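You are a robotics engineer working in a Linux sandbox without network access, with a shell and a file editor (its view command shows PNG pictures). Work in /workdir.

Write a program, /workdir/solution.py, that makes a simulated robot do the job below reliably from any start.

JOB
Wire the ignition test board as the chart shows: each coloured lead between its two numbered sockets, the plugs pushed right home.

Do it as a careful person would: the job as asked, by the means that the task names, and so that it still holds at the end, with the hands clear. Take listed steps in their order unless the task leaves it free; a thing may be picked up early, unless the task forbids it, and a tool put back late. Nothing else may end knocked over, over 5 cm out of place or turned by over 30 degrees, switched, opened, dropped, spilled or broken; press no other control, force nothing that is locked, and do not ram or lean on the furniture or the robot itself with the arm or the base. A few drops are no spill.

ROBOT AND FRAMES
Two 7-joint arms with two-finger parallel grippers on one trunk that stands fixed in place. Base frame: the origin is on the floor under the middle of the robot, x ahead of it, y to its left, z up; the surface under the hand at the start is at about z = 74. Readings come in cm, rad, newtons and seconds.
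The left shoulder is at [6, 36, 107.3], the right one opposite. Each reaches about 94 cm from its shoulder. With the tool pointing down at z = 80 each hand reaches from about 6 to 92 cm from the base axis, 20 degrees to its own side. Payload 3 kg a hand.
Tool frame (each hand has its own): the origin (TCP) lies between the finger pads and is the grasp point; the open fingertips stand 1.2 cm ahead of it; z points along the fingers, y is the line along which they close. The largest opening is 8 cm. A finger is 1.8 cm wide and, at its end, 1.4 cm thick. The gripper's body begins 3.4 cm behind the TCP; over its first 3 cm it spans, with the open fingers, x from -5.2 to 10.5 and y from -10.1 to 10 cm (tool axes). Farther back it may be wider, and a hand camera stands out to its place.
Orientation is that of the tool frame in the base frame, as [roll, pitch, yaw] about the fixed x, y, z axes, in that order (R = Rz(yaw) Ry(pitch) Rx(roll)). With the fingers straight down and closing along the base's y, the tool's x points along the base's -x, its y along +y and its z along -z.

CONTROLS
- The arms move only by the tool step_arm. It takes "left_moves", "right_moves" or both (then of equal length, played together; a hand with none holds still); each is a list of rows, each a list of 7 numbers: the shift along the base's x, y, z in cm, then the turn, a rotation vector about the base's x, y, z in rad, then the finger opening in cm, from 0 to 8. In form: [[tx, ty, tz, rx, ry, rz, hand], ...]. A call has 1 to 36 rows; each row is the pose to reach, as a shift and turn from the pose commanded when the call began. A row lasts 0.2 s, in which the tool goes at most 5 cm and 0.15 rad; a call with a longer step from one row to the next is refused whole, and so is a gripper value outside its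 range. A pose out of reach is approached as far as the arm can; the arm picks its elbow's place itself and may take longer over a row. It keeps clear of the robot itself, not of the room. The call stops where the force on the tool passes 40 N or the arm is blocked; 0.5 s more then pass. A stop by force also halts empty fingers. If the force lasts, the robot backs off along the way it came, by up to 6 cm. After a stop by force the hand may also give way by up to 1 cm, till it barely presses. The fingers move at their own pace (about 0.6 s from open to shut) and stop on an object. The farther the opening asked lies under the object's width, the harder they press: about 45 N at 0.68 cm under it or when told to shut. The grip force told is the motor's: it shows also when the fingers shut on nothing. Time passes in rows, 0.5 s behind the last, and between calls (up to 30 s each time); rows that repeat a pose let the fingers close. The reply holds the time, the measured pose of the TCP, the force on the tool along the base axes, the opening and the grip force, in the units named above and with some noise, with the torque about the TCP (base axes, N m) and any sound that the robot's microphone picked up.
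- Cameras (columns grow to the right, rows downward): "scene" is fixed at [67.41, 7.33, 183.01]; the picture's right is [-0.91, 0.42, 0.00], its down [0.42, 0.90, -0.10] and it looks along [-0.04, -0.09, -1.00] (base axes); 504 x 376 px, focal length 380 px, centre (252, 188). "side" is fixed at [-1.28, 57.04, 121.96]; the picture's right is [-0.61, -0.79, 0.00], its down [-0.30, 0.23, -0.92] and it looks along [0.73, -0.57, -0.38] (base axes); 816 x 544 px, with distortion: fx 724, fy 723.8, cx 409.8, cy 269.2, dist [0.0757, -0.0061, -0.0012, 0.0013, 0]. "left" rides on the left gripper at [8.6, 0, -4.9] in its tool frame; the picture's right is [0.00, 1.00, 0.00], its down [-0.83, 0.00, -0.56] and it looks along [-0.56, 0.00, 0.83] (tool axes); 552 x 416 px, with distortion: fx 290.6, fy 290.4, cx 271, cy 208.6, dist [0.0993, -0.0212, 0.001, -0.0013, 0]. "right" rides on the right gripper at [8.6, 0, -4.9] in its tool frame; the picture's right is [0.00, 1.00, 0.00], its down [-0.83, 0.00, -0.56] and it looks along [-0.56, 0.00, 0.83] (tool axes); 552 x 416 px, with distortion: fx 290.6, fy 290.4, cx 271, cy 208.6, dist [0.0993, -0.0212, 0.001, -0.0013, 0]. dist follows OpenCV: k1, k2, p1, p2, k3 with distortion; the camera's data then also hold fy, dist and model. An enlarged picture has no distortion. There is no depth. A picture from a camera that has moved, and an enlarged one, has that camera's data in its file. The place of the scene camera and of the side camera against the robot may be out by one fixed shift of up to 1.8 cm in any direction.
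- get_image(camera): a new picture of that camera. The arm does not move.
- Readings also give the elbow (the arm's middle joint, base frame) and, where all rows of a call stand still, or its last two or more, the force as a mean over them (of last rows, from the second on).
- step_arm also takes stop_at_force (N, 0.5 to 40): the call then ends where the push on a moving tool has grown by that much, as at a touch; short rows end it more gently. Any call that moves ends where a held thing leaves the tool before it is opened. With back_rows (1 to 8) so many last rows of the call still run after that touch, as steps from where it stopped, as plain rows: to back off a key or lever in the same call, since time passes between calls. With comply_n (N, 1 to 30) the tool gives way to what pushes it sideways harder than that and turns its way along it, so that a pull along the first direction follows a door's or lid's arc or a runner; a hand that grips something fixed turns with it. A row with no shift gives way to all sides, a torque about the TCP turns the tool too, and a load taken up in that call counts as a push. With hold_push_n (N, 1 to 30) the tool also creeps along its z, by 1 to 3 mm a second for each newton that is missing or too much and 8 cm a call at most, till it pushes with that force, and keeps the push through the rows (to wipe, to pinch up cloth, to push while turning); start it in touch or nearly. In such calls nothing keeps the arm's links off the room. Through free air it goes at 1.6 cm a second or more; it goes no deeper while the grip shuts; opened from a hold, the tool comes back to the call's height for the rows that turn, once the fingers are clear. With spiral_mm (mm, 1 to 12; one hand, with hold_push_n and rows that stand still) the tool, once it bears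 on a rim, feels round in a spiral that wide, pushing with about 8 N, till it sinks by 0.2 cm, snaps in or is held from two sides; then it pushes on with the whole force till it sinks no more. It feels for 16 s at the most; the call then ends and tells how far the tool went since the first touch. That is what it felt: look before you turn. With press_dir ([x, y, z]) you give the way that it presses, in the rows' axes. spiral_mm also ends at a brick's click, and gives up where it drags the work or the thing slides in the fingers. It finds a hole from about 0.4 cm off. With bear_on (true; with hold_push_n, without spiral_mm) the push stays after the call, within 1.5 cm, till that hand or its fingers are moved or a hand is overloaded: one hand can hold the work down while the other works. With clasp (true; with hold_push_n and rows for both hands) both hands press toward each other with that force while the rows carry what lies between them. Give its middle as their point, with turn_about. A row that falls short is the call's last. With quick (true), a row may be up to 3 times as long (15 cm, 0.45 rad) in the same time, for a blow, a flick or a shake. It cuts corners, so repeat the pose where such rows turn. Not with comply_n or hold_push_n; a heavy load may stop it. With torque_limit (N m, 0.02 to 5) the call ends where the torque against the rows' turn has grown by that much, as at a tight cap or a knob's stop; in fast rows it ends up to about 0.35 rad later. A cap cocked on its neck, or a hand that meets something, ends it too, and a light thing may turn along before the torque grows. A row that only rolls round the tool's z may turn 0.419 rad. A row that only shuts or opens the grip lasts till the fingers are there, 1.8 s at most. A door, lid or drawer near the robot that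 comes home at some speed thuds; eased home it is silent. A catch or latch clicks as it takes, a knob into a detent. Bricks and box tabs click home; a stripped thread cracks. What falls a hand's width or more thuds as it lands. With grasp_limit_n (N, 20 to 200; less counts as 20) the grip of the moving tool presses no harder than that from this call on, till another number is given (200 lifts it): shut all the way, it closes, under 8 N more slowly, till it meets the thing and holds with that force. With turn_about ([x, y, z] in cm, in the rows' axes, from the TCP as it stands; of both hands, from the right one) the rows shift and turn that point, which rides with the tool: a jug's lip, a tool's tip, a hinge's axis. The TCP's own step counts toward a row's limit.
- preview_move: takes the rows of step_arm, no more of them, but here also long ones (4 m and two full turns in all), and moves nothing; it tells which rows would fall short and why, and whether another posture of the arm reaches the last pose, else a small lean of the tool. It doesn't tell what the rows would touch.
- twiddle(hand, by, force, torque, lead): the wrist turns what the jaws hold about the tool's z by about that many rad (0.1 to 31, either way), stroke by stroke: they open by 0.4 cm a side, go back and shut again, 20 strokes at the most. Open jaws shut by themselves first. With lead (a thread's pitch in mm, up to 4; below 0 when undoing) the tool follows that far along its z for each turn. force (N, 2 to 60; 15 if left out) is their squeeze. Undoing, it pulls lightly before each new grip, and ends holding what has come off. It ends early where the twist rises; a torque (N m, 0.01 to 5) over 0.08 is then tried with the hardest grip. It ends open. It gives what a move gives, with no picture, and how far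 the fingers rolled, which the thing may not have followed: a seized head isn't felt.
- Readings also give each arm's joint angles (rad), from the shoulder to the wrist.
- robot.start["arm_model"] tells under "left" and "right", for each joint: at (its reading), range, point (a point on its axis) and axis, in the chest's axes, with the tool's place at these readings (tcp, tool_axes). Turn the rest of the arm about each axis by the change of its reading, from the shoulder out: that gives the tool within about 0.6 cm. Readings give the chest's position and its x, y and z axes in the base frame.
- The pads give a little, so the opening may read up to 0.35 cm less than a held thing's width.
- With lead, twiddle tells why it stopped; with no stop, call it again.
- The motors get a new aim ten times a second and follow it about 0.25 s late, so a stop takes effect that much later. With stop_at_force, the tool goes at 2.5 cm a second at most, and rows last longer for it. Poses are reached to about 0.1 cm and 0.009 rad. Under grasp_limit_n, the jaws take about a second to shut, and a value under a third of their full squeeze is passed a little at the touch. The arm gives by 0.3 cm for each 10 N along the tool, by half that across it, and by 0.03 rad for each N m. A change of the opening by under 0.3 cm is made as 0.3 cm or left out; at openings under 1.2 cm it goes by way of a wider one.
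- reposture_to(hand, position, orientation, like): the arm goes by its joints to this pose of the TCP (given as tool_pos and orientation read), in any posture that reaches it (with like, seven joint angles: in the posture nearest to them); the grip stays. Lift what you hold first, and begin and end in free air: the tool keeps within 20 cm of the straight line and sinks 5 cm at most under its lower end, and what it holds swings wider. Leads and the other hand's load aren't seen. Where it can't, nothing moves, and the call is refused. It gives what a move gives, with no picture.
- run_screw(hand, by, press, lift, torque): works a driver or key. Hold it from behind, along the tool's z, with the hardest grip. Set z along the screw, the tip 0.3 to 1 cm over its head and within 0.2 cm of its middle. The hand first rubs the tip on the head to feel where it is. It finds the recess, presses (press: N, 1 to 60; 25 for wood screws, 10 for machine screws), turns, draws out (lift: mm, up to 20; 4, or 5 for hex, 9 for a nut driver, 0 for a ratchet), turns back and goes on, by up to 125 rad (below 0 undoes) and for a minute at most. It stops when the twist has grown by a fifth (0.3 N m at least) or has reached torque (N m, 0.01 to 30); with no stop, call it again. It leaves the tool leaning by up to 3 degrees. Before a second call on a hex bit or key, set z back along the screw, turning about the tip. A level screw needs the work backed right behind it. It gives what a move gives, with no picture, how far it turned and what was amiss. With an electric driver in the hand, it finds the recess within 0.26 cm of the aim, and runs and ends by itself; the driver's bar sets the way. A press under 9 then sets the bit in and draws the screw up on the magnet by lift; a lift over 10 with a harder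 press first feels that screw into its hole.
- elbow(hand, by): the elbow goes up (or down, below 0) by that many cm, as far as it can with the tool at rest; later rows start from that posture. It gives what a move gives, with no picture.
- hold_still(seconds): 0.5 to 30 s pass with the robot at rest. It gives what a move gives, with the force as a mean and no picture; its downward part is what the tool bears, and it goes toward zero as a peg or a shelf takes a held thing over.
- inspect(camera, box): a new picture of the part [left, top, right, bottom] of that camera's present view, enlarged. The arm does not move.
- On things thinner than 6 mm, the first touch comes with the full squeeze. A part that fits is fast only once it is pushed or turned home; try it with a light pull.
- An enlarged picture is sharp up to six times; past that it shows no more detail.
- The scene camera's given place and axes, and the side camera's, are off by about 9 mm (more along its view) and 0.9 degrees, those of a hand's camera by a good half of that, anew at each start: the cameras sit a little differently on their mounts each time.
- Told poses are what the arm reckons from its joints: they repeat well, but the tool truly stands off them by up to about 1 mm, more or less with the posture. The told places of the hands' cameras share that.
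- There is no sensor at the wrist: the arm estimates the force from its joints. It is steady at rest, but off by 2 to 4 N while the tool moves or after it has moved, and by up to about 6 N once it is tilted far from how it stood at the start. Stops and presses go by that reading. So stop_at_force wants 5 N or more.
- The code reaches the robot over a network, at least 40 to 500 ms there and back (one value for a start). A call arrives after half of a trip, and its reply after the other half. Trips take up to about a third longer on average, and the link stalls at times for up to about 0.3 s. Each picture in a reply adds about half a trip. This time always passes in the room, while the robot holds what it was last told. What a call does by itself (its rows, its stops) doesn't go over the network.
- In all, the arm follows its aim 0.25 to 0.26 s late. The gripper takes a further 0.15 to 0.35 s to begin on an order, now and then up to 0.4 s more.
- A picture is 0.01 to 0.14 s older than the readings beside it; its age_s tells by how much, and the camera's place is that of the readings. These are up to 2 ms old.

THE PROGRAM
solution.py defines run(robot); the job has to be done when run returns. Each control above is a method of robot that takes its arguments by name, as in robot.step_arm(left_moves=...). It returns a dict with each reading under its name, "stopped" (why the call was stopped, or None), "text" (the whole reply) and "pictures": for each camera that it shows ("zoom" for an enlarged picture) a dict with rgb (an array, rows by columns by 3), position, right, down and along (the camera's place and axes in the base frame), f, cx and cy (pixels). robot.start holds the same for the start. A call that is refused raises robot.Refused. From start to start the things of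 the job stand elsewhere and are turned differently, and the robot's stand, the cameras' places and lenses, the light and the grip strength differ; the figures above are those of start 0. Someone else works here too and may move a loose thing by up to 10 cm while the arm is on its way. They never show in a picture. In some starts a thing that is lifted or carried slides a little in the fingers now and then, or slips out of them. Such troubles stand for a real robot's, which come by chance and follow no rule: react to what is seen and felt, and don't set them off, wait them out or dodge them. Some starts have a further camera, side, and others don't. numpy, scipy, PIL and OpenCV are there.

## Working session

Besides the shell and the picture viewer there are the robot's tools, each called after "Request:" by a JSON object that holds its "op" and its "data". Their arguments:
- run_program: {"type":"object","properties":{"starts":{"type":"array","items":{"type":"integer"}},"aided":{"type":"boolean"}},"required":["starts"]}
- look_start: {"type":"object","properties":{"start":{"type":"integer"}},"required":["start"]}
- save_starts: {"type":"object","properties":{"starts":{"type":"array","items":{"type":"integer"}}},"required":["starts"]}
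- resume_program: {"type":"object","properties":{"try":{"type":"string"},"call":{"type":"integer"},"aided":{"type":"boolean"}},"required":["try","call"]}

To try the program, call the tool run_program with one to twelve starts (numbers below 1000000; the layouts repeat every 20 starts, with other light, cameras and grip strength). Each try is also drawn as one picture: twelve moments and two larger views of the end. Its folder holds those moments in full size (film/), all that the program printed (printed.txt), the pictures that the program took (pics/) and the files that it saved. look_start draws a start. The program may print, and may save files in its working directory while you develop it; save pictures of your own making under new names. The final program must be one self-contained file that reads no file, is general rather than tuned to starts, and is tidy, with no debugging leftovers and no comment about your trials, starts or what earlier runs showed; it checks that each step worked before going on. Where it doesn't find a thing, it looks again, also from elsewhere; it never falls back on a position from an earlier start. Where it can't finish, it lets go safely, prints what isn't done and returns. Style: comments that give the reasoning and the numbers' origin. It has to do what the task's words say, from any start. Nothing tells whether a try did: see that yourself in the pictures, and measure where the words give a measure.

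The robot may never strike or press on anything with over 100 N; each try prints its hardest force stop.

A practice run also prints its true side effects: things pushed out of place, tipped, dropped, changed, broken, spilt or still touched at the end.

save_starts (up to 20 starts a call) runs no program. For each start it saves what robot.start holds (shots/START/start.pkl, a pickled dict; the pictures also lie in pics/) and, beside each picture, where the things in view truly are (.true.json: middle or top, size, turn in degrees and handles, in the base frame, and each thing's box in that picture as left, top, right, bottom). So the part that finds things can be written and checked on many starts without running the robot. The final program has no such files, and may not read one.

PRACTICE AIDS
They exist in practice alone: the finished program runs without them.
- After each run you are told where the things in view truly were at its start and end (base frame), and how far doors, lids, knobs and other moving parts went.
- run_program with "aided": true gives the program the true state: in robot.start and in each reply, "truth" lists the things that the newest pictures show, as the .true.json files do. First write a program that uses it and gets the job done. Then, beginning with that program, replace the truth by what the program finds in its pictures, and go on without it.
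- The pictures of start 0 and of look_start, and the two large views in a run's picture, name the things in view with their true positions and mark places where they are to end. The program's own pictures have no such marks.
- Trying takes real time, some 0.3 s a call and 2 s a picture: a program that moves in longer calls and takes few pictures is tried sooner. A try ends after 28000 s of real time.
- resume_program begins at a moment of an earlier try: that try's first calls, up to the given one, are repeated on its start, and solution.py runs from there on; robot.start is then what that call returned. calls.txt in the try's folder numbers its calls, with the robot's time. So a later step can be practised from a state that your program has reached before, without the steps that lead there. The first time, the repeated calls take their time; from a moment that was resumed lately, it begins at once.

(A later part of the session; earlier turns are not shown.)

```bash
cd /workdir && cat src/h_insert.py src/i_main.py
```

```text
# ---------------------------------------------------------------- plugging in

ASIDE = 0.8     # cm beside the hole where the pin first touches down


def standing_outline():
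    """Points on the outline of a plug's front end, with the outward normal and a weight.

    A point is (along the axis from the tip, sideways, toward the camera) and a normal
    is (sideways, down the plug). The pin's flat end has a radius of 0.15 cm.
    """
    points = [((length, radius * np.sin(a), radius * np.cos(a)), (0.5 * np.sin(a), np.cos(a)), 1.2)
              for length, radius, count in ((0, 0.15, 7), (PIN_LENGTH, BODY_RADIUS - 0.03, 11))
              for a in np.radians(np.linspace(-65, 65, count))]
    for side in (-1, 1):
        points += [((0.055, side * 0.21, 0.05), (side, 1), 2)]
        points += [((t, side * PIN_RADIUS, 0), (side, 0), 1) for t in (0.25, 0.35, 0.45, 0.55)]
        points += [((t, side * BODY_RADIUS, 0), (side, 0), 1) for t in (1.15, 1.3, 1.45, 1.6)]
    places, normals, weights = (np.array(column, float) for column in zip(*points))
    return places, unit(normals), weights


class StandingPlug:
    """Fits the outline of a held plug to the edges in a close picture of a socket block."""

    def __init__(self, view, near):
        self.view, self.near = view, near
        self.image = np.log(cv2.GaussianBlur(view.rgb, (0, 0), 1.5) + 20)
        self.toward = level(heading(view.camera.origin - near))
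        self.sideways = np.cross(UP, self.toward)
        self.down = np.cross(self.sideways, unit(view.camera.origin - near))

    def score(self, tips, tilts, gap, body_only=False):
        """Edge strength along the outline, from 0 to 1; a tilt leans it from the camera."""
        places, normals, weights = standing_outline()
        weights = weights * (places[:, 0] >= PIN_LENGTH * body_only)
        cos, sin = (f(np.radians(tilts))[:, None] for f in (np.cos, np.sin))
        basis = np.stack([cos * UP - sin * self.toward, self.sideways + 0 * cos,
                          cos * self.toward + sin * UP], axis=1)
        points = tips[:, None] + places @ basis
        across = gap * normals @ np.array([self.sideways, self.down])
        outside, inside = (self.view.sample(self.image, points + k * across) for k in (1, -1))
        step = np.linalg.norm(np.nan_to_num(outside - inside), axis=-1)
        return step / (step + 0.25) @ weights / weights.sum()

    def on_block(self):
        """Tip, tilt and score of a plug that stands on the block, where its height is known."""
        def tips(trials):
            return self.near + trials[..., :2] @ np.array([self.toward, self.sideways])

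        def score(trials, gap):
            return self.score(tips(trials), trials[:, 2], gap) - 0.002 * abs(trials[:, 2])

        best, _ = climb(lambda trials: score(trials, 0.035), (0, 0, 0), (0.09, 0.03, 2.5), 1, 14)
        best, value = climb(lambda trials: score(trials, 0.02), best, (0.04, 0.015, 1.5), 3)
        return tips(best), best[2], value

    def depth_in_hole(self):
        """How deep the pin is in the hole at `near`, from where the body's rim is seen."""
        def score(trials):
            return self.score(self.near + trials @ np.array([-UP, self.sideways]),
                              np.zeros(len(trials)), 0.025, body_only=True)

        best, value = climb(score, (0.5, 0), (0.03, 0.006), 2, reach=21)
        return best[0], value


def way_off(pose):
    """Poses that take the open fingers off a seated plug.

    Its cord bends away from the camera and may lie over a pad, where a straight lift
    would hook it. So the fingers back out toward the camera's side.
    """
    back = -level(yaw_and_lean(pose)[0])
    return [pose.shifted(out * back + up * UP) for out, up in ((1.3, 0.8), (2.6, 2.5), (3.2, 12))]


def stances(hand, bench, socket, lean, tip, far_end):
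    """The poses from which the hand can fill a socket and see its hole, the best first.

    In each, the pin stands on the block beside the hole, clear of the printed number.
    """
    hole, options = bench.hole(socket), []
    for yaw in range(-180, 180, 10):
        axes = tool_axes(yaw, lean)
        home = Frame.placing(tip, hole - PIN_LENGTH * UP, axes)
        if hand.wrist_turn(home) > 128:     # the lean takes up the rest of its range
            continue
        way = way_off(home)
        room_home = bench.clearance([home, *way], 1.9)
        # The cord leaves on the side away from the camera. Outward keeps it off the other
        # sockets, and more than a quarter turn to its far end winds it round a finger.
        cost = (abs(wrap(yaw - 35 * hand.side)) / 90
                + max(0, abs(wrap(yaw - heading(far_end - hole))) - 80) / 60
                + 0.3 * max(0, NEAREST_REACH + 1 - hand.reach(way[-1].origin)))
        for aside in (axes[:, 1], -axes[:, 1]):
            onto_number = max(0, -aside @ bench.board.axes[:, 0])
            if onto_number < 0.4 and room_home > 0.15:
                beside = Frame.placing(tip, hole + ASIDE * aside, axes)
                sight = np.linspace(hole, beside.to_base(CAMERA), 20)[3:]
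                room = min(room_home, bench.clearance([beside], 1.2), bench.distance(sight).min())
                if room > 0.15:
                    options.append((cost - min(room, 0.9) + 0.3 * onto_number, yaw, beside))
    options.sort(key=lambda option: option[0])
    note("yaws", socket, lean, [(float(round(c, 2)), y) for c, y, _ in options[:4]], len(options))
    if not options:
        raise Trouble(f"there is no room at socket {socket} with the plug held like this")
    return [(yaw, beside) for _, yaw, beside in options]


def close_view(hand, hole):
    return hand.zoom(hole + 0.7 * UP, 4.0)


def body_colour(view, tip):
    """The colour of the plug in the fingers, from the side that faces the camera."""
    toward = level(heading(view.camera.origin - tip))
    patch = tip + 0.5 * toward + grid(np.linspace(-0.3, 0.3, 7), np.linspace(1.2, 2.0, 7)) @ np.array(
        [np.cross(UP, toward), UP, UP])
    hues, light = hue_maps(np.nanmedian(view.sample(view.rgb, patch), axis=(0, 1)) / view.hand.cream)
    note("body", {k: round(float(v), 2) for k, v in hues.items() if v > 0}, light)
    best = max(HUES, key=hues.get)
    return best if hues[best] > 0.5 else "white" if light > -1.4 else "black"


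def push_home(hand, hole, mouth):
    """Pushes the pin in from the pose that has it in the hole's mouth; True if it is home."""
    for force in (25, 33):  # a plug snaps in at under 20 N
        hand.feel(Frame((*hand.pose.origin[:2], mouth.origin[2] - 3.0), mouth.axes),
                  force=force, step=0.25)
        snapped, travel = hand.heard("snap"), mouth.origin[2] - hand.pose.origin[2]
        depth, score = StandingPlug(close_view(hand, hole), hole).depth_in_hole()
        note("push", snapped, hand.pose.origin - mouth.origin, depth, score, hand.force, hand.width, true_plugs(COLOUR))
        if travel > 0.75 and (snapped or depth > PIN_LENGTH - 0.08 and score > 0.5):
            return True
        if min(travel, depth) < 0.55:   # any less, and it would fall over when let go
            return False
        # It is jammed askew or has slid in the fingers; a new grip cures both.
        hand.grip(1.7)
        again = Frame.placing(TIP_AHEAD, hole - depth * UP, mouth.axes)
        again.origin[:2] = mouth.origin[:2]
        hand.move(again, again)
        hand.grip(0)
        mouth = again.shifted(depth * UP)
    return False


def leave_plug(hand):
    """Lets go of a seated plug; the force limit is under what pulls one out (8 N)."""
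    hand.grip(1.9)
    way = way_off(hand.pose)
    for opening in (3.0, 4.5):
        if not hand.feel(*way, force=6):
            break
        note("CAUGHT", hand.pose.origin - way[0].origin, hand.force)
        if hand.pose.origin[2] > way[1].origin[2] - 0.5:    # over the neighbours by now
            hand.grip(opening)
        way = way[-1:]
    hand.move(way[-1], way[-1].shifted(4 * UP), speed=1.5)


def insert(hand, bench, socket, colour, far_end, hanging):
    """Feels for the block, looks how the pin stands to the hole, and pushes it home.

    `far_end` is where the lead's other plug is, or where it is to land if it is `hanging`.
    """
    hole, lean, tip, hidden_from = bench.hole(socket), SLANT, TIP_AHEAD, []
    for attempt in range(6):
        yaw, beside = min(stances(hand, bench, socket, lean, tip, far_end),
                          key=lambda stance: sum(abs(stance[0] - other) < 25 for other in hidden_from))
        over, way = beside.shifted(13 * UP), [beside.shifted(1.2 * UP)] * 2
        if attempt == 0 and hanging:
            land_far_end(hand, bench, far_end, over)
        elif attempt == 0:  # upright first, or the wrist would swing round toward the chart
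            way = [Frame((hand.pose.origin + over.origin) / 2, tool_axes(45 * hand.side, -10)), over] + way
        elif hand.distance_to(beside) > 3:
            way = [hand.pose.shifted(12 * UP), over] + way
        hand.travel(*way, speed=CARRY)
        if not holds_plug(hand):
            raise Trouble("the plug slipped out")
        if not hand.feel(beside.shifted(-1.2 * UP), force=6, step=0.2):
            raise Trouble("the pin did not meet the block")
        touching, view = hand.pose, close_view(hand, hole)
        expected = touching.to_base(tip)
        place, tilt, score = StandingPlug(view, np.array([*expected[:2], hole[2]])).on_block()
        seen = hole_middle(view, hole, 0.5)
        note("tip", None if seen is None else seen - hole, (place - expected) @ turn("z", yaw), expected[2] - hole[2], tilt, score, hand.width, true_plugs(COLOUR))
        hand.move(touching.shifted(0.45 * UP))
        # A good fit scores over 0.55. A touch far too high is on a cord or another plug.
        if score < 0.48 or expected[2] - hole[2] > 0.9 or seen is None and len(hidden_from) < 2:
            hidden_from.append(yaw)
            continue
        # Another cord may cross in front of the plug, so a wrong colour has to show twice.
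        if body_colour(view, place) != colour:
            if hidden_from:
                raise Trouble(f"the plug in the hand is not {colour}")
            hidden_from.append(yaw)
            continue
        tip = touching.to_local(place)
        if abs(tilt) > 3:   # more would jam the pin half way
            lean += tilt
            if not -15 < lean < 25:
                raise Trouble("the plug has turned too far in the fingers")
            continue
        seen = hole if seen is None else seen
        mouth = Frame(touching.origin + seen - place, beside.axes)
        hand.move(mouth.shifted(0.4 * UP), mouth.shifted(0.4 * UP))
        hand.settle(mouth.shifted(0.4 * UP))
        if push_home(hand, seen, mouth):
            bench.seated[socket] = Seat(hand, colour, seen)
            leave_plug(hand)
            return
        hand.move(mouth.shifted(0.6 * UP), speed=0.5)
    raise Trouble(f"the pin did not go into socket {socket}")


def unplug(hand, bench, socket, landing, attempt):
    """Draws a seated plug out, the way it was left, and lifts its lead till that hangs free."""
    seat = bench.seated.pop(socket)
    try:
        options = stances(hand, bench, socket, SLANT, TIP_AHEAD, landing)
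    finally:
        bench.seated[socket] = seat
    _, beside = options[3 * attempt % len(options)]     # a cord may bar one way in
    pose = Frame.placing(TIP_AHEAD, seat.hole - PIN_LENGTH * UP, beside.axes)
    *way, top = way_off(pose)
    hand.travel(top.shifted(5 * UP), top, opening=2.0)
    if not hand.feel(*way[::-1], pose, force=12):
        hand.grip(0)
    note("unplug", hand.width, hand.pose.origin - pose.origin, hand.force)
    if holds_plug(hand) and not hand.feel(pose.shifted(2 * UP), force=28, step=0.25):
        del bench.seated[socket]
        hand.heard_pop = False
        hand.move(Frame((*pose.origin[:2], bench.z + HANGING + 4), pose.axes), speed=2.0)
        return
    hand.heard_pop = True   # it may have been out already, so the sockets want a look
    leave_plug(hand)
    raise Trouble(f"the plug in socket {socket} could not be drawn out")


def check_sockets(hands, bench):
    """Looks at the board from above, and forgets the plugs that are no longer in."""
    views = []
    for hand in hands:
        for x, y in ((7, 32), (9, 14), (7, 5)):
            pose = Frame(bench.beside(hand.side, x, y, 25), tool_axes(-90 * hand.side, -20))
            hand.travel(pose, pose)
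            if y > 20:
                hand.grip(8)    # anything caught in the fingers falls on bare wood
            else:
                views.append(hand.zoom(bench.beside(hand.side, 4, y - 3, SOCKET_HEIGHT), 26))
        hand.travel(hand.home())
        hand.heard_pop = False
    for socket, seat in list(bench.seated.items()):
        hole, hue_seen, hole_seen = bench.hole(socket), [], False
        for view in views:
            body = view.sample(view.rgb, np.linspace(hole + 0.5 * UP, hole + 2.3 * UP, 7))
            if seat.colour in HUES and np.isfinite(body).all():
                hue_seen.append(hue_maps(body / view.hand.cream)[0][seat.colour].mean() > 0.3)
            middle = hole_middle(view, hole, 0.4)
            # A shaded plug can pass for a hole, but it has no bright ring of cream.
            hole_seen |= middle is not None and view.sample(
                view.rgb, middle + 0.6 * AROUND).mean(axis=1).min() > 0.45 * view.hand.cream.mean()
        if hole_seen or hue_seen and not any(hue_seen):
            print(f"The {seat.colour} plug has come out of socket {socket}.")
            del bench.seated[socket]
    note("checked", sorted(bench.seated))

# ---------------------------------------------------------------- the job

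def let_go(hand, bench):
    """After a step that failed: lays down a plug that the hand holds, and gets into free air."""
    if hand.opening == 0 and (not holds_plug(hand) or hand.pose.origin[2] < bench.z + 2.5):
        hand.grip(hand.width + 1.2)
    if hand.pose.origin[2] < bench.z + 14:
        hand.move(*bench.way_down(hand.pose)[-2::-1], speed=1.5)
    if abs(yaw_and_lean(hand.pose)[1]) > 30:    # upright first, to keep the wrist off the wall
        hand.travel(Frame(hand.pose.origin, tool_axes(45 * hand.side, -10)))
    if hand.opening == 0:
        pose = Frame(bench.beside(hand.side, 10, 32, 3.4), tool_axes(0))
        way = bench.way_down(pose)
        hand.travel(*way[:-1], speed=CARRY)
        hand.feel(pose, force=10)
        hand.grip(3.0)
        hand.move(*way[-2::-1])


def get_ready(hand, bench):
    """Both arms in a good posture, the helper waiting, and the seated plugs known."""
    helper = hand.other
    if hand.heard_pop or helper.heard_pop:
        helper.move(helper.home())
        check_sockets([hand, helper], bench)
    for arm in (hand, helper):
        arm.unwind(bench.beside(arm.side, 0, 34, 0)[1], limit=0.7)
    if helper.distance_to(waiting_pose(helper, bench)) > 1:
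        helper.move(waiting_pose(helper, bench))


def take_plug(hand, bench, colour, filled, misses):
    """Gets a plug of the lead into the fingers, pointing along them, or lays the lead out.

    Returns None in the second case, else the place of the lead's far end and whether
    that still hangs in the air.
    """
    for again in (False, True):
        views = scan(hand, bench, again)
        plugs = find_plugs(bench, views, colour)[:2 - len(filled)]
        if plugs:
            break
    grasps = sorted((grasp[0] - plug.match / 3, k) for k, plug in enumerate(plugs)
                    if (grasp := plug_grasp(hand, bench, views, plug)))
    note("grasps", grasps, misses)
    landing = landing_place(hand, bench, views, colour)
    if grasps and misses % 3 < 2:
        pick_plug(hand, bench, views, colour, plugs[grasps[misses % len(grasps)][1]])
        hand.unwind(bench.beside(hand.side, 0, 30, 0)[1], limit=1.3)
        anchor = bench.hole(filled[0]) if filled else None
        turn_plug(hand, bench, anchor)
        return (anchor, False) if filled else (landing, True)
    if filled:      # the loose end is out of reach, but its own cord can fetch it
        unplug(hand, bench, filled[0], landing, misses)
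        return landing, True
    return lay_out(hand, bench, views, colour, plugs)


def wire_lead(hand, bench, colour, sockets):
    global COLOUR; COLOUR = colour
    # The socket on the hand's own side first: the loose end then stays beside the board.
    sockets = sorted(sockets, key=lambda socket: -hand.side * SOCKETS[socket][1])
    misses = 0
    for _ in range(9):
        try:
            get_ready(hand, bench)
            filled = [socket for socket in sockets if socket in bench.seated]
            if filled == sockets:
                return
            far_end = take_plug(hand, bench, colour, filled, misses)
            misses = 0
            if far_end is not None:
                socket = next(socket for socket in sockets if socket not in bench.seated)
                insert(hand, bench, socket, colour, *far_end)
        except Trouble as trouble:
            print(f"{colour} lead: {trouble}")
            note("TROUBLE", hand.pose.origin, hand.width)
            misses += 1
            if hand.other.opening == 0 or abs(hand.other.pose.origin[1] - hand.pose.origin[1]) < 30:
                with contextlib.suppress(Trouble):
                    withdraw(hand.other, bench)
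            with contextlib.suppress(Trouble):
                let_go(hand, bench)


def share_leads(hands, bench, wiring):
    """The unfinished leads of each hand.

    The one in the bench's middle comes first: its place is needed for the far plugs.
    """
    todo = [colour for colour, sockets in wiring.items() if not set(sockets) <= set(bench.seated)]
    seen = {}
    for hand in hands:
        views = scan(hand, bench)
        hand.travel(hand.home())
        for colour in todo:
            plugs = find_plugs(bench, views, colour)[:2]
            holders = [seat.hand for seat in bench.seated.values() if seat.colour == colour]
            # Where no plug shows, the side with more of the cord wins.
            weight = (sum(plug.match for plug in plugs) + 10 * (hand in holders)
                      + 1e-4 * len(find_cord(bench, views, colour, [])) * (not plugs))
            if weight >= seen.get(colour, (0,))[0]:
                x = np.mean([plug.centre[0] for plug in plugs] or [bench.wall])
                seen[colour] = weight, hand, abs(x - bench.board.origin[0] - 9)
    return {hand: sorted((colour for colour in todo if seen[colour][1] is hand),
                         key=lambda colour: seen[colour][2]) for hand in hands}


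def wire_board(hands, bench, wiring):
    for _ in range(3):  # later rounds redo what a snagged cord has pulled out
        for hand, colours in share_leads(hands, bench, wiring).items():
            note("share", hand.name, colours)
            for colour in colours:
                wire_lead(hand, bench, colour, wiring[colour])
            hand.other.move(hand.other.home())
            hand.travel(hand.home())
        check_sockets(hands, bench)
        if len(bench.seated) == len(SOCKETS):
            return
    raise Trouble(f"no plug in sockets {sorted(set(SOCKETS) - set(bench.seated))}")


def run(robot):
    hands = [Hand(robot, "left", 1), Hand(robot, "right", -1)]
    hands[0].other, hands[1].other = hands[1], hands[0]
    try:
        for hand in hands:
            hand.move(hand.pose.shifted((-5, 0, 0)), hand.home())
        board = survey_board(hands)
        chart, wiring = read_chart(hands, board)
        print("The chart says:", wiring)
        save_cal(board, hands, chart)
        wire_board(hands, Bench(board, chart), wiring)
        print("All twelve plugs are home.")
    except Trouble as trouble:
        print("Not done:", trouble)
        for hand in hands:
            with contextlib.suppress(Trouble):
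                hand.grip(4.0)
                hand.move(hand.pose.shifted(max(0, 96 - hand.pose.origin[2]) * UP), hand.home())
```

```bash
cd /workdir && cat src/d_room.py src/e_find.py
```

```text
# ---------------------------------------------------------------- what is in the way

# The board's parts in its frame, measured in pictures: low corner, high corner, round?
BOARD_PARTS = [((*PLATE[0], -4), (*PLATE[1], -2.1), False),
               ((9.5, 8.8, -4), (17.5, 16.8, 0), True),         # stator
               ((1.5, 9.6, -4), (4.8, 16, 0), False),           # heat sink
               ((1.7, -5.8, -4), (6, 2.4, 0), False),           # ignition unit
               ((11.5, -6, -4), (17, 4, 1.2), False),           # coil
               ((9.6, -17.3, -4), (17.8, -9.1, 2.2), True),     # lamp
               ((2.2, -14.6, -4), (4.4, -11.8, 0.9), False)]    # button, with 0.5 cm to spare
BOARD_PARTS += [(hole + (*BLOCK[0], -4), hole + (*BLOCK[1], 0), False) for hole in HOLES]
BENCH_DEPTH, BENCH_HALF_WIDTH = 38.0, 50.5      # from the wall, and from the chart's middle
NEAREST_X = 39.0                                # nearer, a raised arm folds up too tightly
SILL_DEPTH, SILL_HEIGHT = 10.0, 44.0            # the window sill over the bench


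@functools.cache
def hand_shape(opening):
    """Balls (x, y, z, radius in the tool frame) that outline the gripper and wrist."""
    def sheet(xs, ys, z, radius=0.0):
        return [(x, y, z, radius) for x in xs for y in ys]

    balls = []
    for side in (-1, 1):
        for z, half, thick in ((1.2, 0.9, 1.5), (0.2, 0.9, 1.5), (-0.8, 1.0, 1.6), (-2.2, 1.2, 2.6)):
            balls += sheet((-half, 0, half), side * (opening / 2 + np.linspace(0, thick, 3)), z)
    for z in (-3.4, -6.0, -9.0):
        balls += sheet((-2, -1, 0, 1, 2), np.linspace(-10.2, 10.2, 21), z)
    for z in (-4.5, -8.4):
        balls += sheet((-5.2, -4), (-2.5, -1.2, 0, 1.2, 2.5), z)
    balls += [(9.3, 0, -6.3, 2.3)] + [(0, 0, z, 6.0) for z in (-14, -19, -24)]
    return np.array(balls)


# A plug that is home: who put it there, and where that hand saw the hole.
Seat = collections.namedtuple("Seat", "hand colour hole")


class Bench:
    """Where the board, the chart and the wall are, and which sockets are filled."""

    def __init__(self, board, chart):
        self.board, self.chart = board, chart
        self.z = board.origin[2] - SOCKET_HEIGHT
        self.wall = chart.origin[0] + WALL_BEHIND_CHART
        # High up, the hand has to stay out from under the sill; it spans 11.5 cm from its middle.
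        self.farthest_x = self.wall - SILL_DEPTH - 12
        self.seated = {}    # socket: Seat
        room = Frame((self.wall, chart.origin[1], self.z), np.eye(3))
        half = CHART_SIZE[1] / 2
        self.solids = [(board, *part) for part in BOARD_PARTS] + [
            (chart, (0, -half, -20), (CHART_SIZE[0], half, 0.3), False),
            (room, (0, -200, 0), (50, 200, 200), False),
            (room, (-SILL_DEPTH, -200, SILL_HEIGHT), (50, 200, 200), False)]

    def hole(self, socket):
        return self.board.to_base((*SOCKETS[socket], 0))

    def distance(self, points):
        """From each point to the nearest fixed thing or seated plug, but for the bench top."""
        # A seated plug has a body and a boot; the cord above them gives way.
        plugs = [(Frame(self.hole(socket), np.eye(3)), (-r, -r, 0), (r, r, top), True)
                 for socket in self.seated for r, top in ((0.6, 2.7), (0.3, 3.5))]
        nearest = np.inf
        for frame, low, high, is_round in self.solids + plugs:
            half = np.subtract(high, low) / 2
            offset = abs(frame.to_local(points) - low - half)
            if is_round:
                offset[..., 0], offset[..., 1] = np.hypot(offset[..., 0], offset[..., 1]), 0
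            outside = offset - half
            nearest = np.minimum(nearest, np.linalg.norm(np.maximum(outside, 0), axis=-1)
                                 + np.minimum(outside.max(axis=-1), 0))
        return nearest

    def clearance(self, poses, opening):
        """The least room round the hand in any of these poses."""
        balls = hand_shape(opening)
        return (self.distance(np.array([pose.to_base(balls[:, :3]) for pose in poses]))
                - balls[:, 3]).min()

    def is_bare(self, points):
        """Which points are over the bench top and beside everything that stands on it."""
        return ((self.distance(points) > 0.3) & (points[..., 0] > self.wall - BENCH_DEPTH)
                & (abs(points[..., 1] - self.chart.origin[1]) < BENCH_HALF_WIDTH))

    def beside(self, side, x, y, height):
        """A place on one side of the board: from socket 9 ahead and outward, over the bench."""
        return np.array([self.board.origin[0] + x, self.board.origin[1] + side * y, self.z + height])

    def way_down(self, pose):
        """Poses from free air down to a pose on the bench."""
        x = pose.origin[0]
        shift = np.clip(x, NEAREST_X, self.farthest_x) - x
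        return [pose.shifted((shift, 0, 16)), pose.shifted((shift, 0, 10)),
                pose.shifted((0.3 * shift, 0, 7)), pose.shifted((0, 0, 3.5)), pose]

# ---------------------------------------------------------------- finding the leads

# A plug, measured in pictures. Lengths along its axis count from the body's middle.
BODY_RADIUS, BODY_HALF, PIN_RADIUS, PIN_LENGTH = 0.6, 1.3, 0.275, 0.95
TIP = BODY_HALF + PIN_LENGTH
CORD_RADIUS = 0.2


def outline_pairs(gap):
    """Points just inside and just outside a plug's outline, and each pair's weight.

    A point is (along the axis, sideways, onward in the picture, share of the bulge
    that an end shows when seen aslant).
    """
    pairs = []
    for side in (-1, 1):
        pairs += [((t, side * (BODY_RADIUS - gap), 0, 0), (t, side * (BODY_RADIUS + gap), 0, 0), 1)
                  for t in (-1.1, -0.55, 0, 0.55, 1.1)]
        pairs += [((BODY_HALF, side * 0.4, -gap, 0.45), (BODY_HALF, side * 0.4, gap, 0.45), 2.5),
                  ((-BODY_HALF, side * 0.45, gap, -0.3),
                   (-BODY_HALF, side * 0.58, -gap - 0.1, -0.3), 1.5),
                  ((-1.9, 0, 0, 0), (-2.1, side * (0.4 + gap), 0, 0), 1)]     # the boot
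    pairs.append(((-2.7, 0, 0, 0), (TIP + 0.6, 0, 0, 0), 3))    # cord behind, none ahead
    return [np.array(column, float) for column in zip(*pairs)]


def outline_match(view, colour, centres, axes, gap):
    """How well plugs at these places fit the patches of that colour, up to 1; NaN if hidden."""
    ray = unit(centres - view.camera.origin)
    facing = dot(ray, axes)[:, None]
    onward = unit(axes - facing * ray)
    basis = np.stack([axes, unit(np.cross(axes, ray)), onward, abs(facing) * onward], axis=1)
    inner, outer, weights = outline_pairs(gap)
    inside, outside = (view.sample(view.tints[colour], centres[:, None] + points @ basis)
                       for points in (inner, outer))
    shown = np.isfinite(inside - outside) @ weights
    return np.where(shown > 0.75 * weights.sum(),
                    np.nan_to_num(inside - outside) @ weights / np.maximum(shown, 1), np.nan)


def agreed(matches):
    """Mean over the views; one that does not show the place counts as a fair match."""
    return np.nan_to_num(matches, nan=0.6).mean(axis=0) * np.isfinite(matches).any(axis=0)


class Plug:
    """A loose plug on the bench, fitted to several pictures.

    Its `state` is x, y, the heading of the pin, how far the pin dips (the cord may
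    hold the boot up) and how far it is off the wood (it may lie on a cord).
    """

    def __init__(self, bench, views, colour, state, steps):
        def place(states):
            x, y, yaw, dip, lift = states.T
            dip = np.radians(dip)
            z = bench.z + BODY_RADIUS * np.cos(dip) + BODY_HALF * abs(np.sin(dip)) + lift
            return (np.stack([x, y, z], axis=-1),
                    level(yaw) * np.cos(dip)[:, None] - UP * np.sin(dip)[:, None])

        def matches(states, gap):
            return np.array([outline_match(view, colour, *place(states), gap) for view in views])

        def score(states, gap):  # lying flat is likeliest
            return (agreed(matches(states, gap)) - 0.002 * abs(states[:, 3])
                    - 0.12 * abs(states[:, 4]) + np.minimum(states[:, 4], 0))

        state, _ = climb(lambda states: score(states, 0.25), state, steps, 1)
        self.state, _ = climb(lambda states: score(states, 0.14), state, np.divide(steps, 2), 3, 1)
        self.matches = matches(self.state[None], 0.22)[:, 0]
        self.match = agreed(self.matches)
        self.centre, self.axis = (value[0] for value in place(self.state[None]))


def scan(hand, bench, again=False):
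    """Two pictures from above of the bench on the hand's side of the board."""
    views = []
    for x, y, height in ((12, 31, 22), (7, 20, 21)) if again else ((7, 32, 19), (12, 25, 18)):
        pose = Frame(bench.beside(hand.side, x, y, height), tool_axes(-90 * hand.side, -28))
        hand.travel(pose, pose)
        if not views:
            hand.grip(8)    # only here, so that anything caught in the fingers falls on bare wood
            hand.raise_elbow()
        views.append(hand.look())
    return views


def bench_plan(bench, views, colour, height, step):
    """Points of a level plane over the bench, and how much all views show the colour there."""
    points = grid(np.arange(bench.wall - BENCH_DEPTH, bench.wall, step),
                  bench.chart.origin[1] + views[0].hand.side * np.arange(0, BENCH_HALF_WIDTH, step),
                  bench.z + height)
    seen = np.nan_to_num(np.fmin.reduce([view.sample(view.tints[colour], points) for view in views]))
    seen[seen > 0] *= bench.is_bare(points[seen > 0])
    return points, seen


def find_plugs(bench, views, colour):
    """The plugs of that colour that lie on the bench, the surest first."""
    step = 0.15
    points, seen = bench_plan(bench, views, colour, BODY_RADIUS, step)
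    kernel = disc(BODY_RADIUS / step)
    thick = cv2.filter2D(seen, -1, kernel / kernel.sum())   # a cord fills 0.4 of the disc
    offsets = np.array(list(itertools.product(*[np.arange(-3, 4) * 0.3] * 2, range(0, 360, 15))))
    plugs = []
    for _ in range(8):
        if thick.max() < 0.45:
            break
        spot = points.reshape(-1, 3)[thick.argmax()]
        thick[np.linalg.norm(points - spot, axis=-1) < 1.3] = 0
        centres = spot + offsets * (1, 1, 0)
        match = agreed([outline_match(view, colour, centres, level(offsets[:, 2]), 0.3)
                        for view in views])
        if match.max() > 0.3:
            best = match.argmax()
            plugs.append(Plug(bench, views, colour, (*centres[best, :2], offsets[best, 2], 0, 0),
                              (0.16, 0.16, 6, 12, 0.25)))
    found = []
    for plug in sorted(plugs, key=lambda plug: -plug.match):
        # A stretch of cord matches up to 0.64, a plug in one view 0.77 and in both over 0.85.
        if (plug.match > 0.66 and np.nanmin(plug.matches) > 0.3
                and all(np.linalg.norm(plug.centre - other.centre) > 1.1 for other in found)):
            found.append(plug)
    note("plugs", colour, [(p.state.round(2), p.matches.round(2)) for p in found], [float(p.match.round(2)) for p in plugs], true_plugs(colour))
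    return found


def find_cord(bench, views, colour, plugs):
    """Places where that colour's cord lies, each with its heading and its way to a plug.

    Shadows and other dark cords can look black, so only what joins a plug counts.
    With no plug in sight, the distance from the board stands in for that way.
    """
    points, seen = bench_plan(bench, views, colour, CORD_RADIUS, 0.2)
    places = points[seen > 0.5][::2]
    if not len(places):
        return []
    yaws = np.arange(0, 180, 15)
    line = places[:, None, None] + level(yaws)[:, None] * np.array([[-0.9], [0], [0.9]])
    across = 0.55 * level(yaws + 90)[:, None]
    ridges = []
    for view in views:
        middle, left, right = (view.sample(view.tints[colour], line + k * across) for k in (0, 1, -1))
        ridges.append((middle - np.maximum(left, right)).mean(axis=-1))
    ridges = agreed(ridges)
    sure = ridges.max(axis=1) > 0.5
    places, yaws = places[sure], yaws[ridges[sure].argmax(axis=1)]
    ways = abs(places[:, 1] - bench.board.origin[1]) - 25
    if plugs:
        nodes = np.vstack([plug.centre - 3 * plug.axis for plug in plugs] + [places])
        gaps = cdist(nodes, nodes)
        ways = dijkstra(gaps * (gaps < 1.6), indices=range(len(plugs)), min_only=True)[len(plugs):]
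    return [found for found in zip(places, yaws, ways) if np.isfinite(found[2])]
```

```bash
cd /workdir && cat src/f_pick.py src/g_turn.py dev/hook.py
```

```text
# ---------------------------------------------------------------- picking up

ROOM = 0.5          # cm that the hand keeps from fixed things
HANGING = 44.0      # cm over the bench; the far plug hangs 39 cm under the one that is held


def holds_plug(hand):
    return 0.9 < hand.width < 1.3   # the body reads 1.1, the pin 0.43 and the cord 0.22


def clutter(bench, views, pose, opening, inner):
    """How much is seen on the wood where the fingers land and close, from 0 to 1.

    The strip within `inner` of the middle belongs to what is to be gripped.
    """
    across = np.arange(inner, opening / 2 + 1.7, 0.15)
    patch = grid(np.arange(-0.9, 1, 0.3), np.concatenate([across, -across]))
    points = patch @ turn("z", yaw_and_lean(pose)[0]).T + (*pose.origin[:2], bench.z + 0.3)
    # What hangs in the air covers different spots in different views, and drops out.
    wood = np.max(np.nan_to_num([view.sample(view.tints["wood"], points) for view in views]), axis=0)
    return 1 - wood.mean()


def plug_grasp(hand, bench, views, plug):
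    """Cost, pose and opening of the best grasp from above, or None.

    The camera is on the cord's side, so that the other hand can get at the pin. The
    fingers may come down askew: closing, they swing the plug into line.
    """
    options = []
    reach = hand.reach(plug.centre)
    for skew in (0, 10, -10, 20, -20, 30, -30):
        opening = 2.3 + 0.03 * abs(skew)
        # The tips stop 0.1 cm over the wood and so reach well below the plug's axis.
        middle = plug.centre - 0.15 * plug.axis
        pose = Frame((*middle[:2], bench.z + 1.3), tool_axes(plug.state[2] + skew))
        room = bench.clearance(bench.way_down(pose), opening)
        if room > ROOM and reach > NEAREST_REACH and hand.wrist_turn(pose) < 148:
            cost = (clutter(bench, views, pose, opening, 0.9 + 0.012 * abs(skew))
                    + abs(skew) / 250 + 0.05 * max(0, 2 - room) + 0.02 * max(0, 38 - reach))
            options.append((cost, pose, opening))
    return min(options, key=lambda option: option[0], default=None)


def reach_down(hand, bench, pose, opening):
    """Brings the open fingers to just above a pose on the bench."""
    way = bench.way_down(pose)
    hand.travel(*way[:-1], way[-2], opening=opening)


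def close_at(hand, pose, press=0.0):
    """The last bit down, feeling for anything under the fingers, and the grip."""
    hand.move(pose.shifted(1.6 * UP))
    if (hand.feel(pose.shifted(-press * UP), force=8 if press else 14, step=0.3 if press else 0.5)
            and hand.pose.origin[2] > pose.origin[2] + 0.55):
        raise Trouble("something is under the fingers")
    hand.grip(0)


def pick_plug(hand, bench, views, colour, plug):
    _, pose, opening = plug_grasp(hand, bench, views, plug)
    reach_down(hand, bench, pose, opening + 1.5)
    # The close look sharpens the fit, and shows whether the plug is still there.
    views = views + [hand.look()]
    plug = Plug(bench, views, colour, plug.state, (0.1, 0.1, 3, 8, 0.15))
    note("close", plug.state, plug.matches, plug.centre, true_plugs(colour))
    grasp = plug_grasp(hand, bench, views, plug)
    if not plug.matches[-1] > 0.5 or grasp is None:
        raise Trouble(f"the {colour} plug is not where it was seen")
    cost, pose, opening = grasp
    hand.travel(pose.shifted(3.5 * UP), opening=opening)
    close_at(hand, pose)
    note("picked", cost, hand.width, hand.pose.origin, hand.force)
    if not holds_plug(hand):
        raise Trouble(f"the fingers missed the {colour} plug")
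    hand.travel(*bench.way_down(pose)[-2:0:-1], speed=CARRY)


def cord_grasp(hand, bench, views, colour, plugs):
    """Pose and opening for taking a loose lead by its cord, or None."""
    options = []
    for place, yaw, from_plug in find_cord(bench, views, colour, plugs)[::2]:
        # A cord has no front and back, and bends into line. Leaning gets nearer the wall.
        for skew, lean in itertools.product((0, 20, -20, 40, -40, 55, -55), (0, 10, 18)):
            # For each degree of lean, the pad's lower corner goes 0.012 cm down and 0.02 cm back.
            way = wrap(2 * (yaw + skew)) / 2
            pose = Frame(place + (1.1 + 0.012 * lean) * UP + 0.02 * lean * level(way),
                         tool_axes(way, lean))
            # Held in the middle (18 cm from the boots), the lead would land plug on plug.
            cost = (skew / 30) ** 2 + (lean / 7) ** 2 + max(3 - from_plug, 0, from_plug - 13)
            options.append((cost, pose, 3.0 + (skew / 35) ** 2))
    best = (np.inf, None)
    for cost, pose, opening in sorted(options, key=lambda option: option[0]):
        if cost > best[0]:
            break
        if (bench.clearance([pose], opening) > ROOM
                and bench.clearance(bench.way_down(pose), opening) > ROOM):
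            cost += 25 * clutter(bench, views, pose, opening, opening / 2 - 0.4)
            best = min(best, (cost, (pose, opening)), key=lambda option: option[0])
    note("cord grasp", best[0], best[1] and (bench.wall - best[1][0].origin[0], best[1][1]))
    return best[1]


def lay_out(hand, bench, views, colour, plugs):
    """Takes a lead that lies badly by its cord and lays it out in the open."""
    grasp = cord_grasp(hand, bench, views, colour, plugs)
    if grasp is None:
        raise Trouble(f"the {colour} lead cannot be got at")
    pose, opening = grasp
    reach_down(hand, bench, pose, opening)
    close_at(hand, pose, press=0.4)     # the tips have to be on the wood for so thin a thing
    note("cord", pose.origin, yaw_and_lean(pose), hand.pose.origin[2], hand.width, hand.force)
    if not 0.1 < hand.width < 0.6:
        raise Trouble(f"the fingers missed the {colour} cord")
    # Half a lead is 23 cm long. Once a plug touches, the hand comes down on an arc, so
    # that the plug falls over with its pin toward the board.
    high, *arc = (Frame(bench.beside(hand.side, 10, y, height), tool_axes(0))
                  for y, height in ((28, 27), (28, 23), (34, 18), (40, 10), (44, 1.8)))
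    hand.travel(*bench.way_down(pose)[-2::-1], high, *[high] * 4, speed=CARRY)
    hand.move(*arc, speed=1.5)
    hand.grip(3.0)
    hand.move(hand.pose.shifted(16 * UP))


def landing_place(hand, bench, views, colour):
    """Bare wood where a lead's far plug can wait, well away from the board and the edges."""
    def cost(x):
        points = bench.beside(hand.side, x, 40, 0.3) + grid(np.arange(-4, 4.1, 0.25), np.arange(-6, 6.1, 0.25))
        free = [view.sample(view.tints["wood"] + view.tints[colour], points) for view in views]
        return 1 - np.minimum(np.nan_to_num(np.fmax.reduce(free), nan=1), 1).mean() + 0.008 * abs(x - 11)

    x = min(np.arange(6, 14.1, 0.5), key=cost)
    note("landing", x, cost(x))
    return bench.beside(hand.side, x, 42, 0)


def land_far_end(hand, bench, landing, over):
    """Trails the hanging far plug onto `landing` on the way to the pose `over`.

    The cord arches out of the fingers and hangs 4 cm from them, on the side away from
    the camera. Drawn out straight, it has no slack that could roll the plug about.
    """
    high = Frame(landing - 4 * level(yaw_and_lean(over)[0]) + HANGING * UP, over.axes)
    high.origin[0] = min(high.origin[0], bench.farthest_x)
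    upright = Frame((hand.pose.origin + high.origin) / 2, tool_axes(45 * hand.side, -10))
    hand.travel(upright, *[high] * 10, speed=2.0)   # the pause lets the swing die
    if not holds_plug(hand):
        raise Trouble("the plug slipped out")
    hand.travel(over, speed=1.5)

# ---------------------------------------------------------------- turning the plug

# A plug comes off the bench crosswise in the fingers, and the hand is too bulky to
# push it in that way. So the other hand holds it by the pin while the first takes it
# again from behind. The two pairs of pads close at right angles to each other, which
# puts the plug in line with the fingers however it lay or slid before.
TIP_CROSSWISE = np.array([-TIP - 0.15, 0, 0.7])
SLANT = 12          # degrees toward the camera, so that the body does not hide the pin
TIP_AHEAD = turn("y", SLANT) @ (0, 0, 2.7) + (0, 0, 0.25)


def waiting_pose(helper, bench):
    """The helper's fingers point across the bench and close vertically."""
    axes = tool_axes(90 * helper.side, -90) @ turn("z", 90 * helper.side)
    return Frame((46, bench.beside(helper.side, 0, 34, 0)[1], bench.z + 30), axes)


def meeting_place(hand, bench, anchor):
    """Where the pin's tip is handed over: just beside the board, over the bench's middle.

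    A lead that is not plugged in yet hangs free, as slack would push its far end away.
    """
    if anchor is None:
        place = bench.beside(hand.side, 12, 20, HANGING)
    else:
        place = bench.beside(hand.side, 9, min(20, (anchor - bench.board.origin)[1] * hand.side + 13), 22)
    # The helper's wrist is 21 cm behind its fingers and reaches 69 cm with ease.
    _, y, z = place - (0, 21 * hand.side, 0) - hand.other.shoulder
    reach = SHOULDER[0] + np.sqrt(max(69 ** 2 - y * y - z * z, 34 ** 2))
    place[0] = min(place[0], reach, bench.farthest_x - 0.5)
    return place


def over_the_cords(pose, helper, bench):
    """A pose a little back along the helper's fingers, and high enough to cross the board."""
    return pose.shifted((0, 5 * helper.side, max(0, bench.z + 29 - pose.origin[2])))


def withdraw(helper, bench):
    """The helper lets go, backs off along its fingers, and waits."""
    waiting = waiting_pose(helper, bench)
    if helper.distance_to(waiting) > 1:
        helper.grip(3.6)
        back = helper.pose.shifted((0, 3 * helper.side, 0))
        helper.move(back, over_the_cords(back, helper, bench), waiting)


def take_pin(helper, tip, inward):
    """The helper grips the pin, and tells where its tip really is.

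    The width shows if the fingers came too far or not far enough.
    """
    axes = helper.pose.axes
    shift = 0.0
    for _ in range(4):
        # This leaves the fingertips 0.15 cm short of the body.
        pose = Frame(tip + (shift + 0.45) * inward, axes)
        helper.move(pose, pose, opening=3.6, speed=1.5)
        width = helper.grip(0)
        note("pin", width, helper.force, helper.other.force, helper.other.width)
        if 0.33 < width < 0.6:
            return tip + shift * inward
        helper.grip(3.6)
        shift += 0.35 if width >= 0.6 else -0.5
        if shift < -0.55:   # any nearer, and the hands would meet
            break
    raise Trouble("the other hand did not get the pin")


def turn_plug(hand, bench, anchor):
    """Takes the plug again so that it points along the fingers."""
    helper, side = hand.other, hand.side
    tip, inward = meeting_place(hand, bench, anchor), np.array([0.0, -side, 0.0])
    offering = Frame.placing(TIP_CROSSWISE, tip, tool_axes(-90 * side))
    rise = hand.pose.shifted((offering.origin - hand.pose.origin) * (1, 0, 0.6))
    hand.travel(rise, offering, offering, speed=CARRY)
    hand.raise_elbow()
    near = Frame(tip + 3.5 * inward, waiting_pose(helper, bench).axes)
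    helper.raise_elbow()
    helper.move(over_the_cords(near, helper, bench), near, opening=3.6)
    if not holds_plug(hand):
        raise Trouble("the plug slipped out")
    helper.zoom(tip - 2 * inward, 7); note("meet", tip, true_plugs(COLOUR))
    tip = take_pin(helper, tip, inward)
    hand.grip(3.0)
    # Up and out, half a roll to bring the camera on top, and in from behind.
    out = tip - 6 * inward + 5 * UP
    behind = Frame.placing(TIP_AHEAD, tip, tool_axes(90 * side, SLANT - 90))
    hand.move(offering.shifted(2.5 * UP),
              *[Frame(out, tool_axes(-90 * side, 45) @ turn("z", -roll * side))
                for roll in (0, 90, 180)], opening=5.0)
    hand.move(Frame(tip - 3.4 * inward + 0.6 * UP, tool_axes(90 * side, -60)), behind, behind)
    hand.grip(0)
    note("regripped", hand.width, hand.force, helper.force, hand.distance_to(behind))
    withdraw(helper, bench)
    if not holds_plug(hand):
        raise Trouble("the plug could not be taken from behind")

# ---- development only: records every reply, sends prints to a file
import sys as _sys, pickle as _pickle, time as _time, traceback as _tb, os as _os
np.set_printoptions(precision=3, suppress=True, linewidth=170)
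class _Rec:
    def __init__(s, robot):
        s._r = robot; s.start = robot.start; s.Refused = robot.Refused; s.n = 0; s.f = open('rec.pkl', 'wb'); s.t = 0; s.truth = robot.start.get('truth')
        s.put('start', {}, robot.start)
    def put(s, name, kw, r):
        r = dict(r)
        if 'pictures' in r: r['pictures'] = {c: {k: v for k, v in p.items() if k != 'rgb'} for c, p in r['pictures'].items()}
        _pickle.dump((s.n, name, kw, r), s.f); s.f.flush()
    def __getattr__(s, name):
        def f(**kw):
            r = getattr(s._r, name)(**kw); s.n += 1; s.put(name, kw, r); s.t = r.get('t', s.t)
            if s.t > CAP: raise KeyboardInterrupt
            if r.get('pictures'): s.truth = r.get('truth')
            return r
        return f
REC = None; CAP = 1600
def note(*a):
    print(f'[{REC.n} {REC.t:.0f}s]' if REC else '', *[round(float(v), 3) if isinstance(v, (float, np.floating)) else v for v in a])
def true_plugs(colour):
    return [(t['centre'], t['tilt']) for t in (REC.truth or []) if t['name'] == colour + ' plug'] if REC else []
def save_cal(board, hands, chart):
    _pickle.dump((board.origin, board.axes, {h.name: h.mount_error for h in hands}, {h.name: h.cream for h in hands}, chart.origin, chart.axes), open('cal.pkl', 'wb'))
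_run = run
def run(robot):
    global REC
    out = _sys.stdout; _sys.stdout = open('my.txt', 'w', buffering=1); REC = _Rec(robot); t0 = _time.process_time()
    try: _run(REC)
    except KeyboardInterrupt: print('CAPPED'); print('CAPPED', file=out)
    except Exception:
        _tb.print_exc(file=_sys.stdout); print('CRASH', _tb.format_exc()[-300:], file=out)
    print('cpu', round(_time.process_time() - t0, 1)); _sys.stdout = out
```

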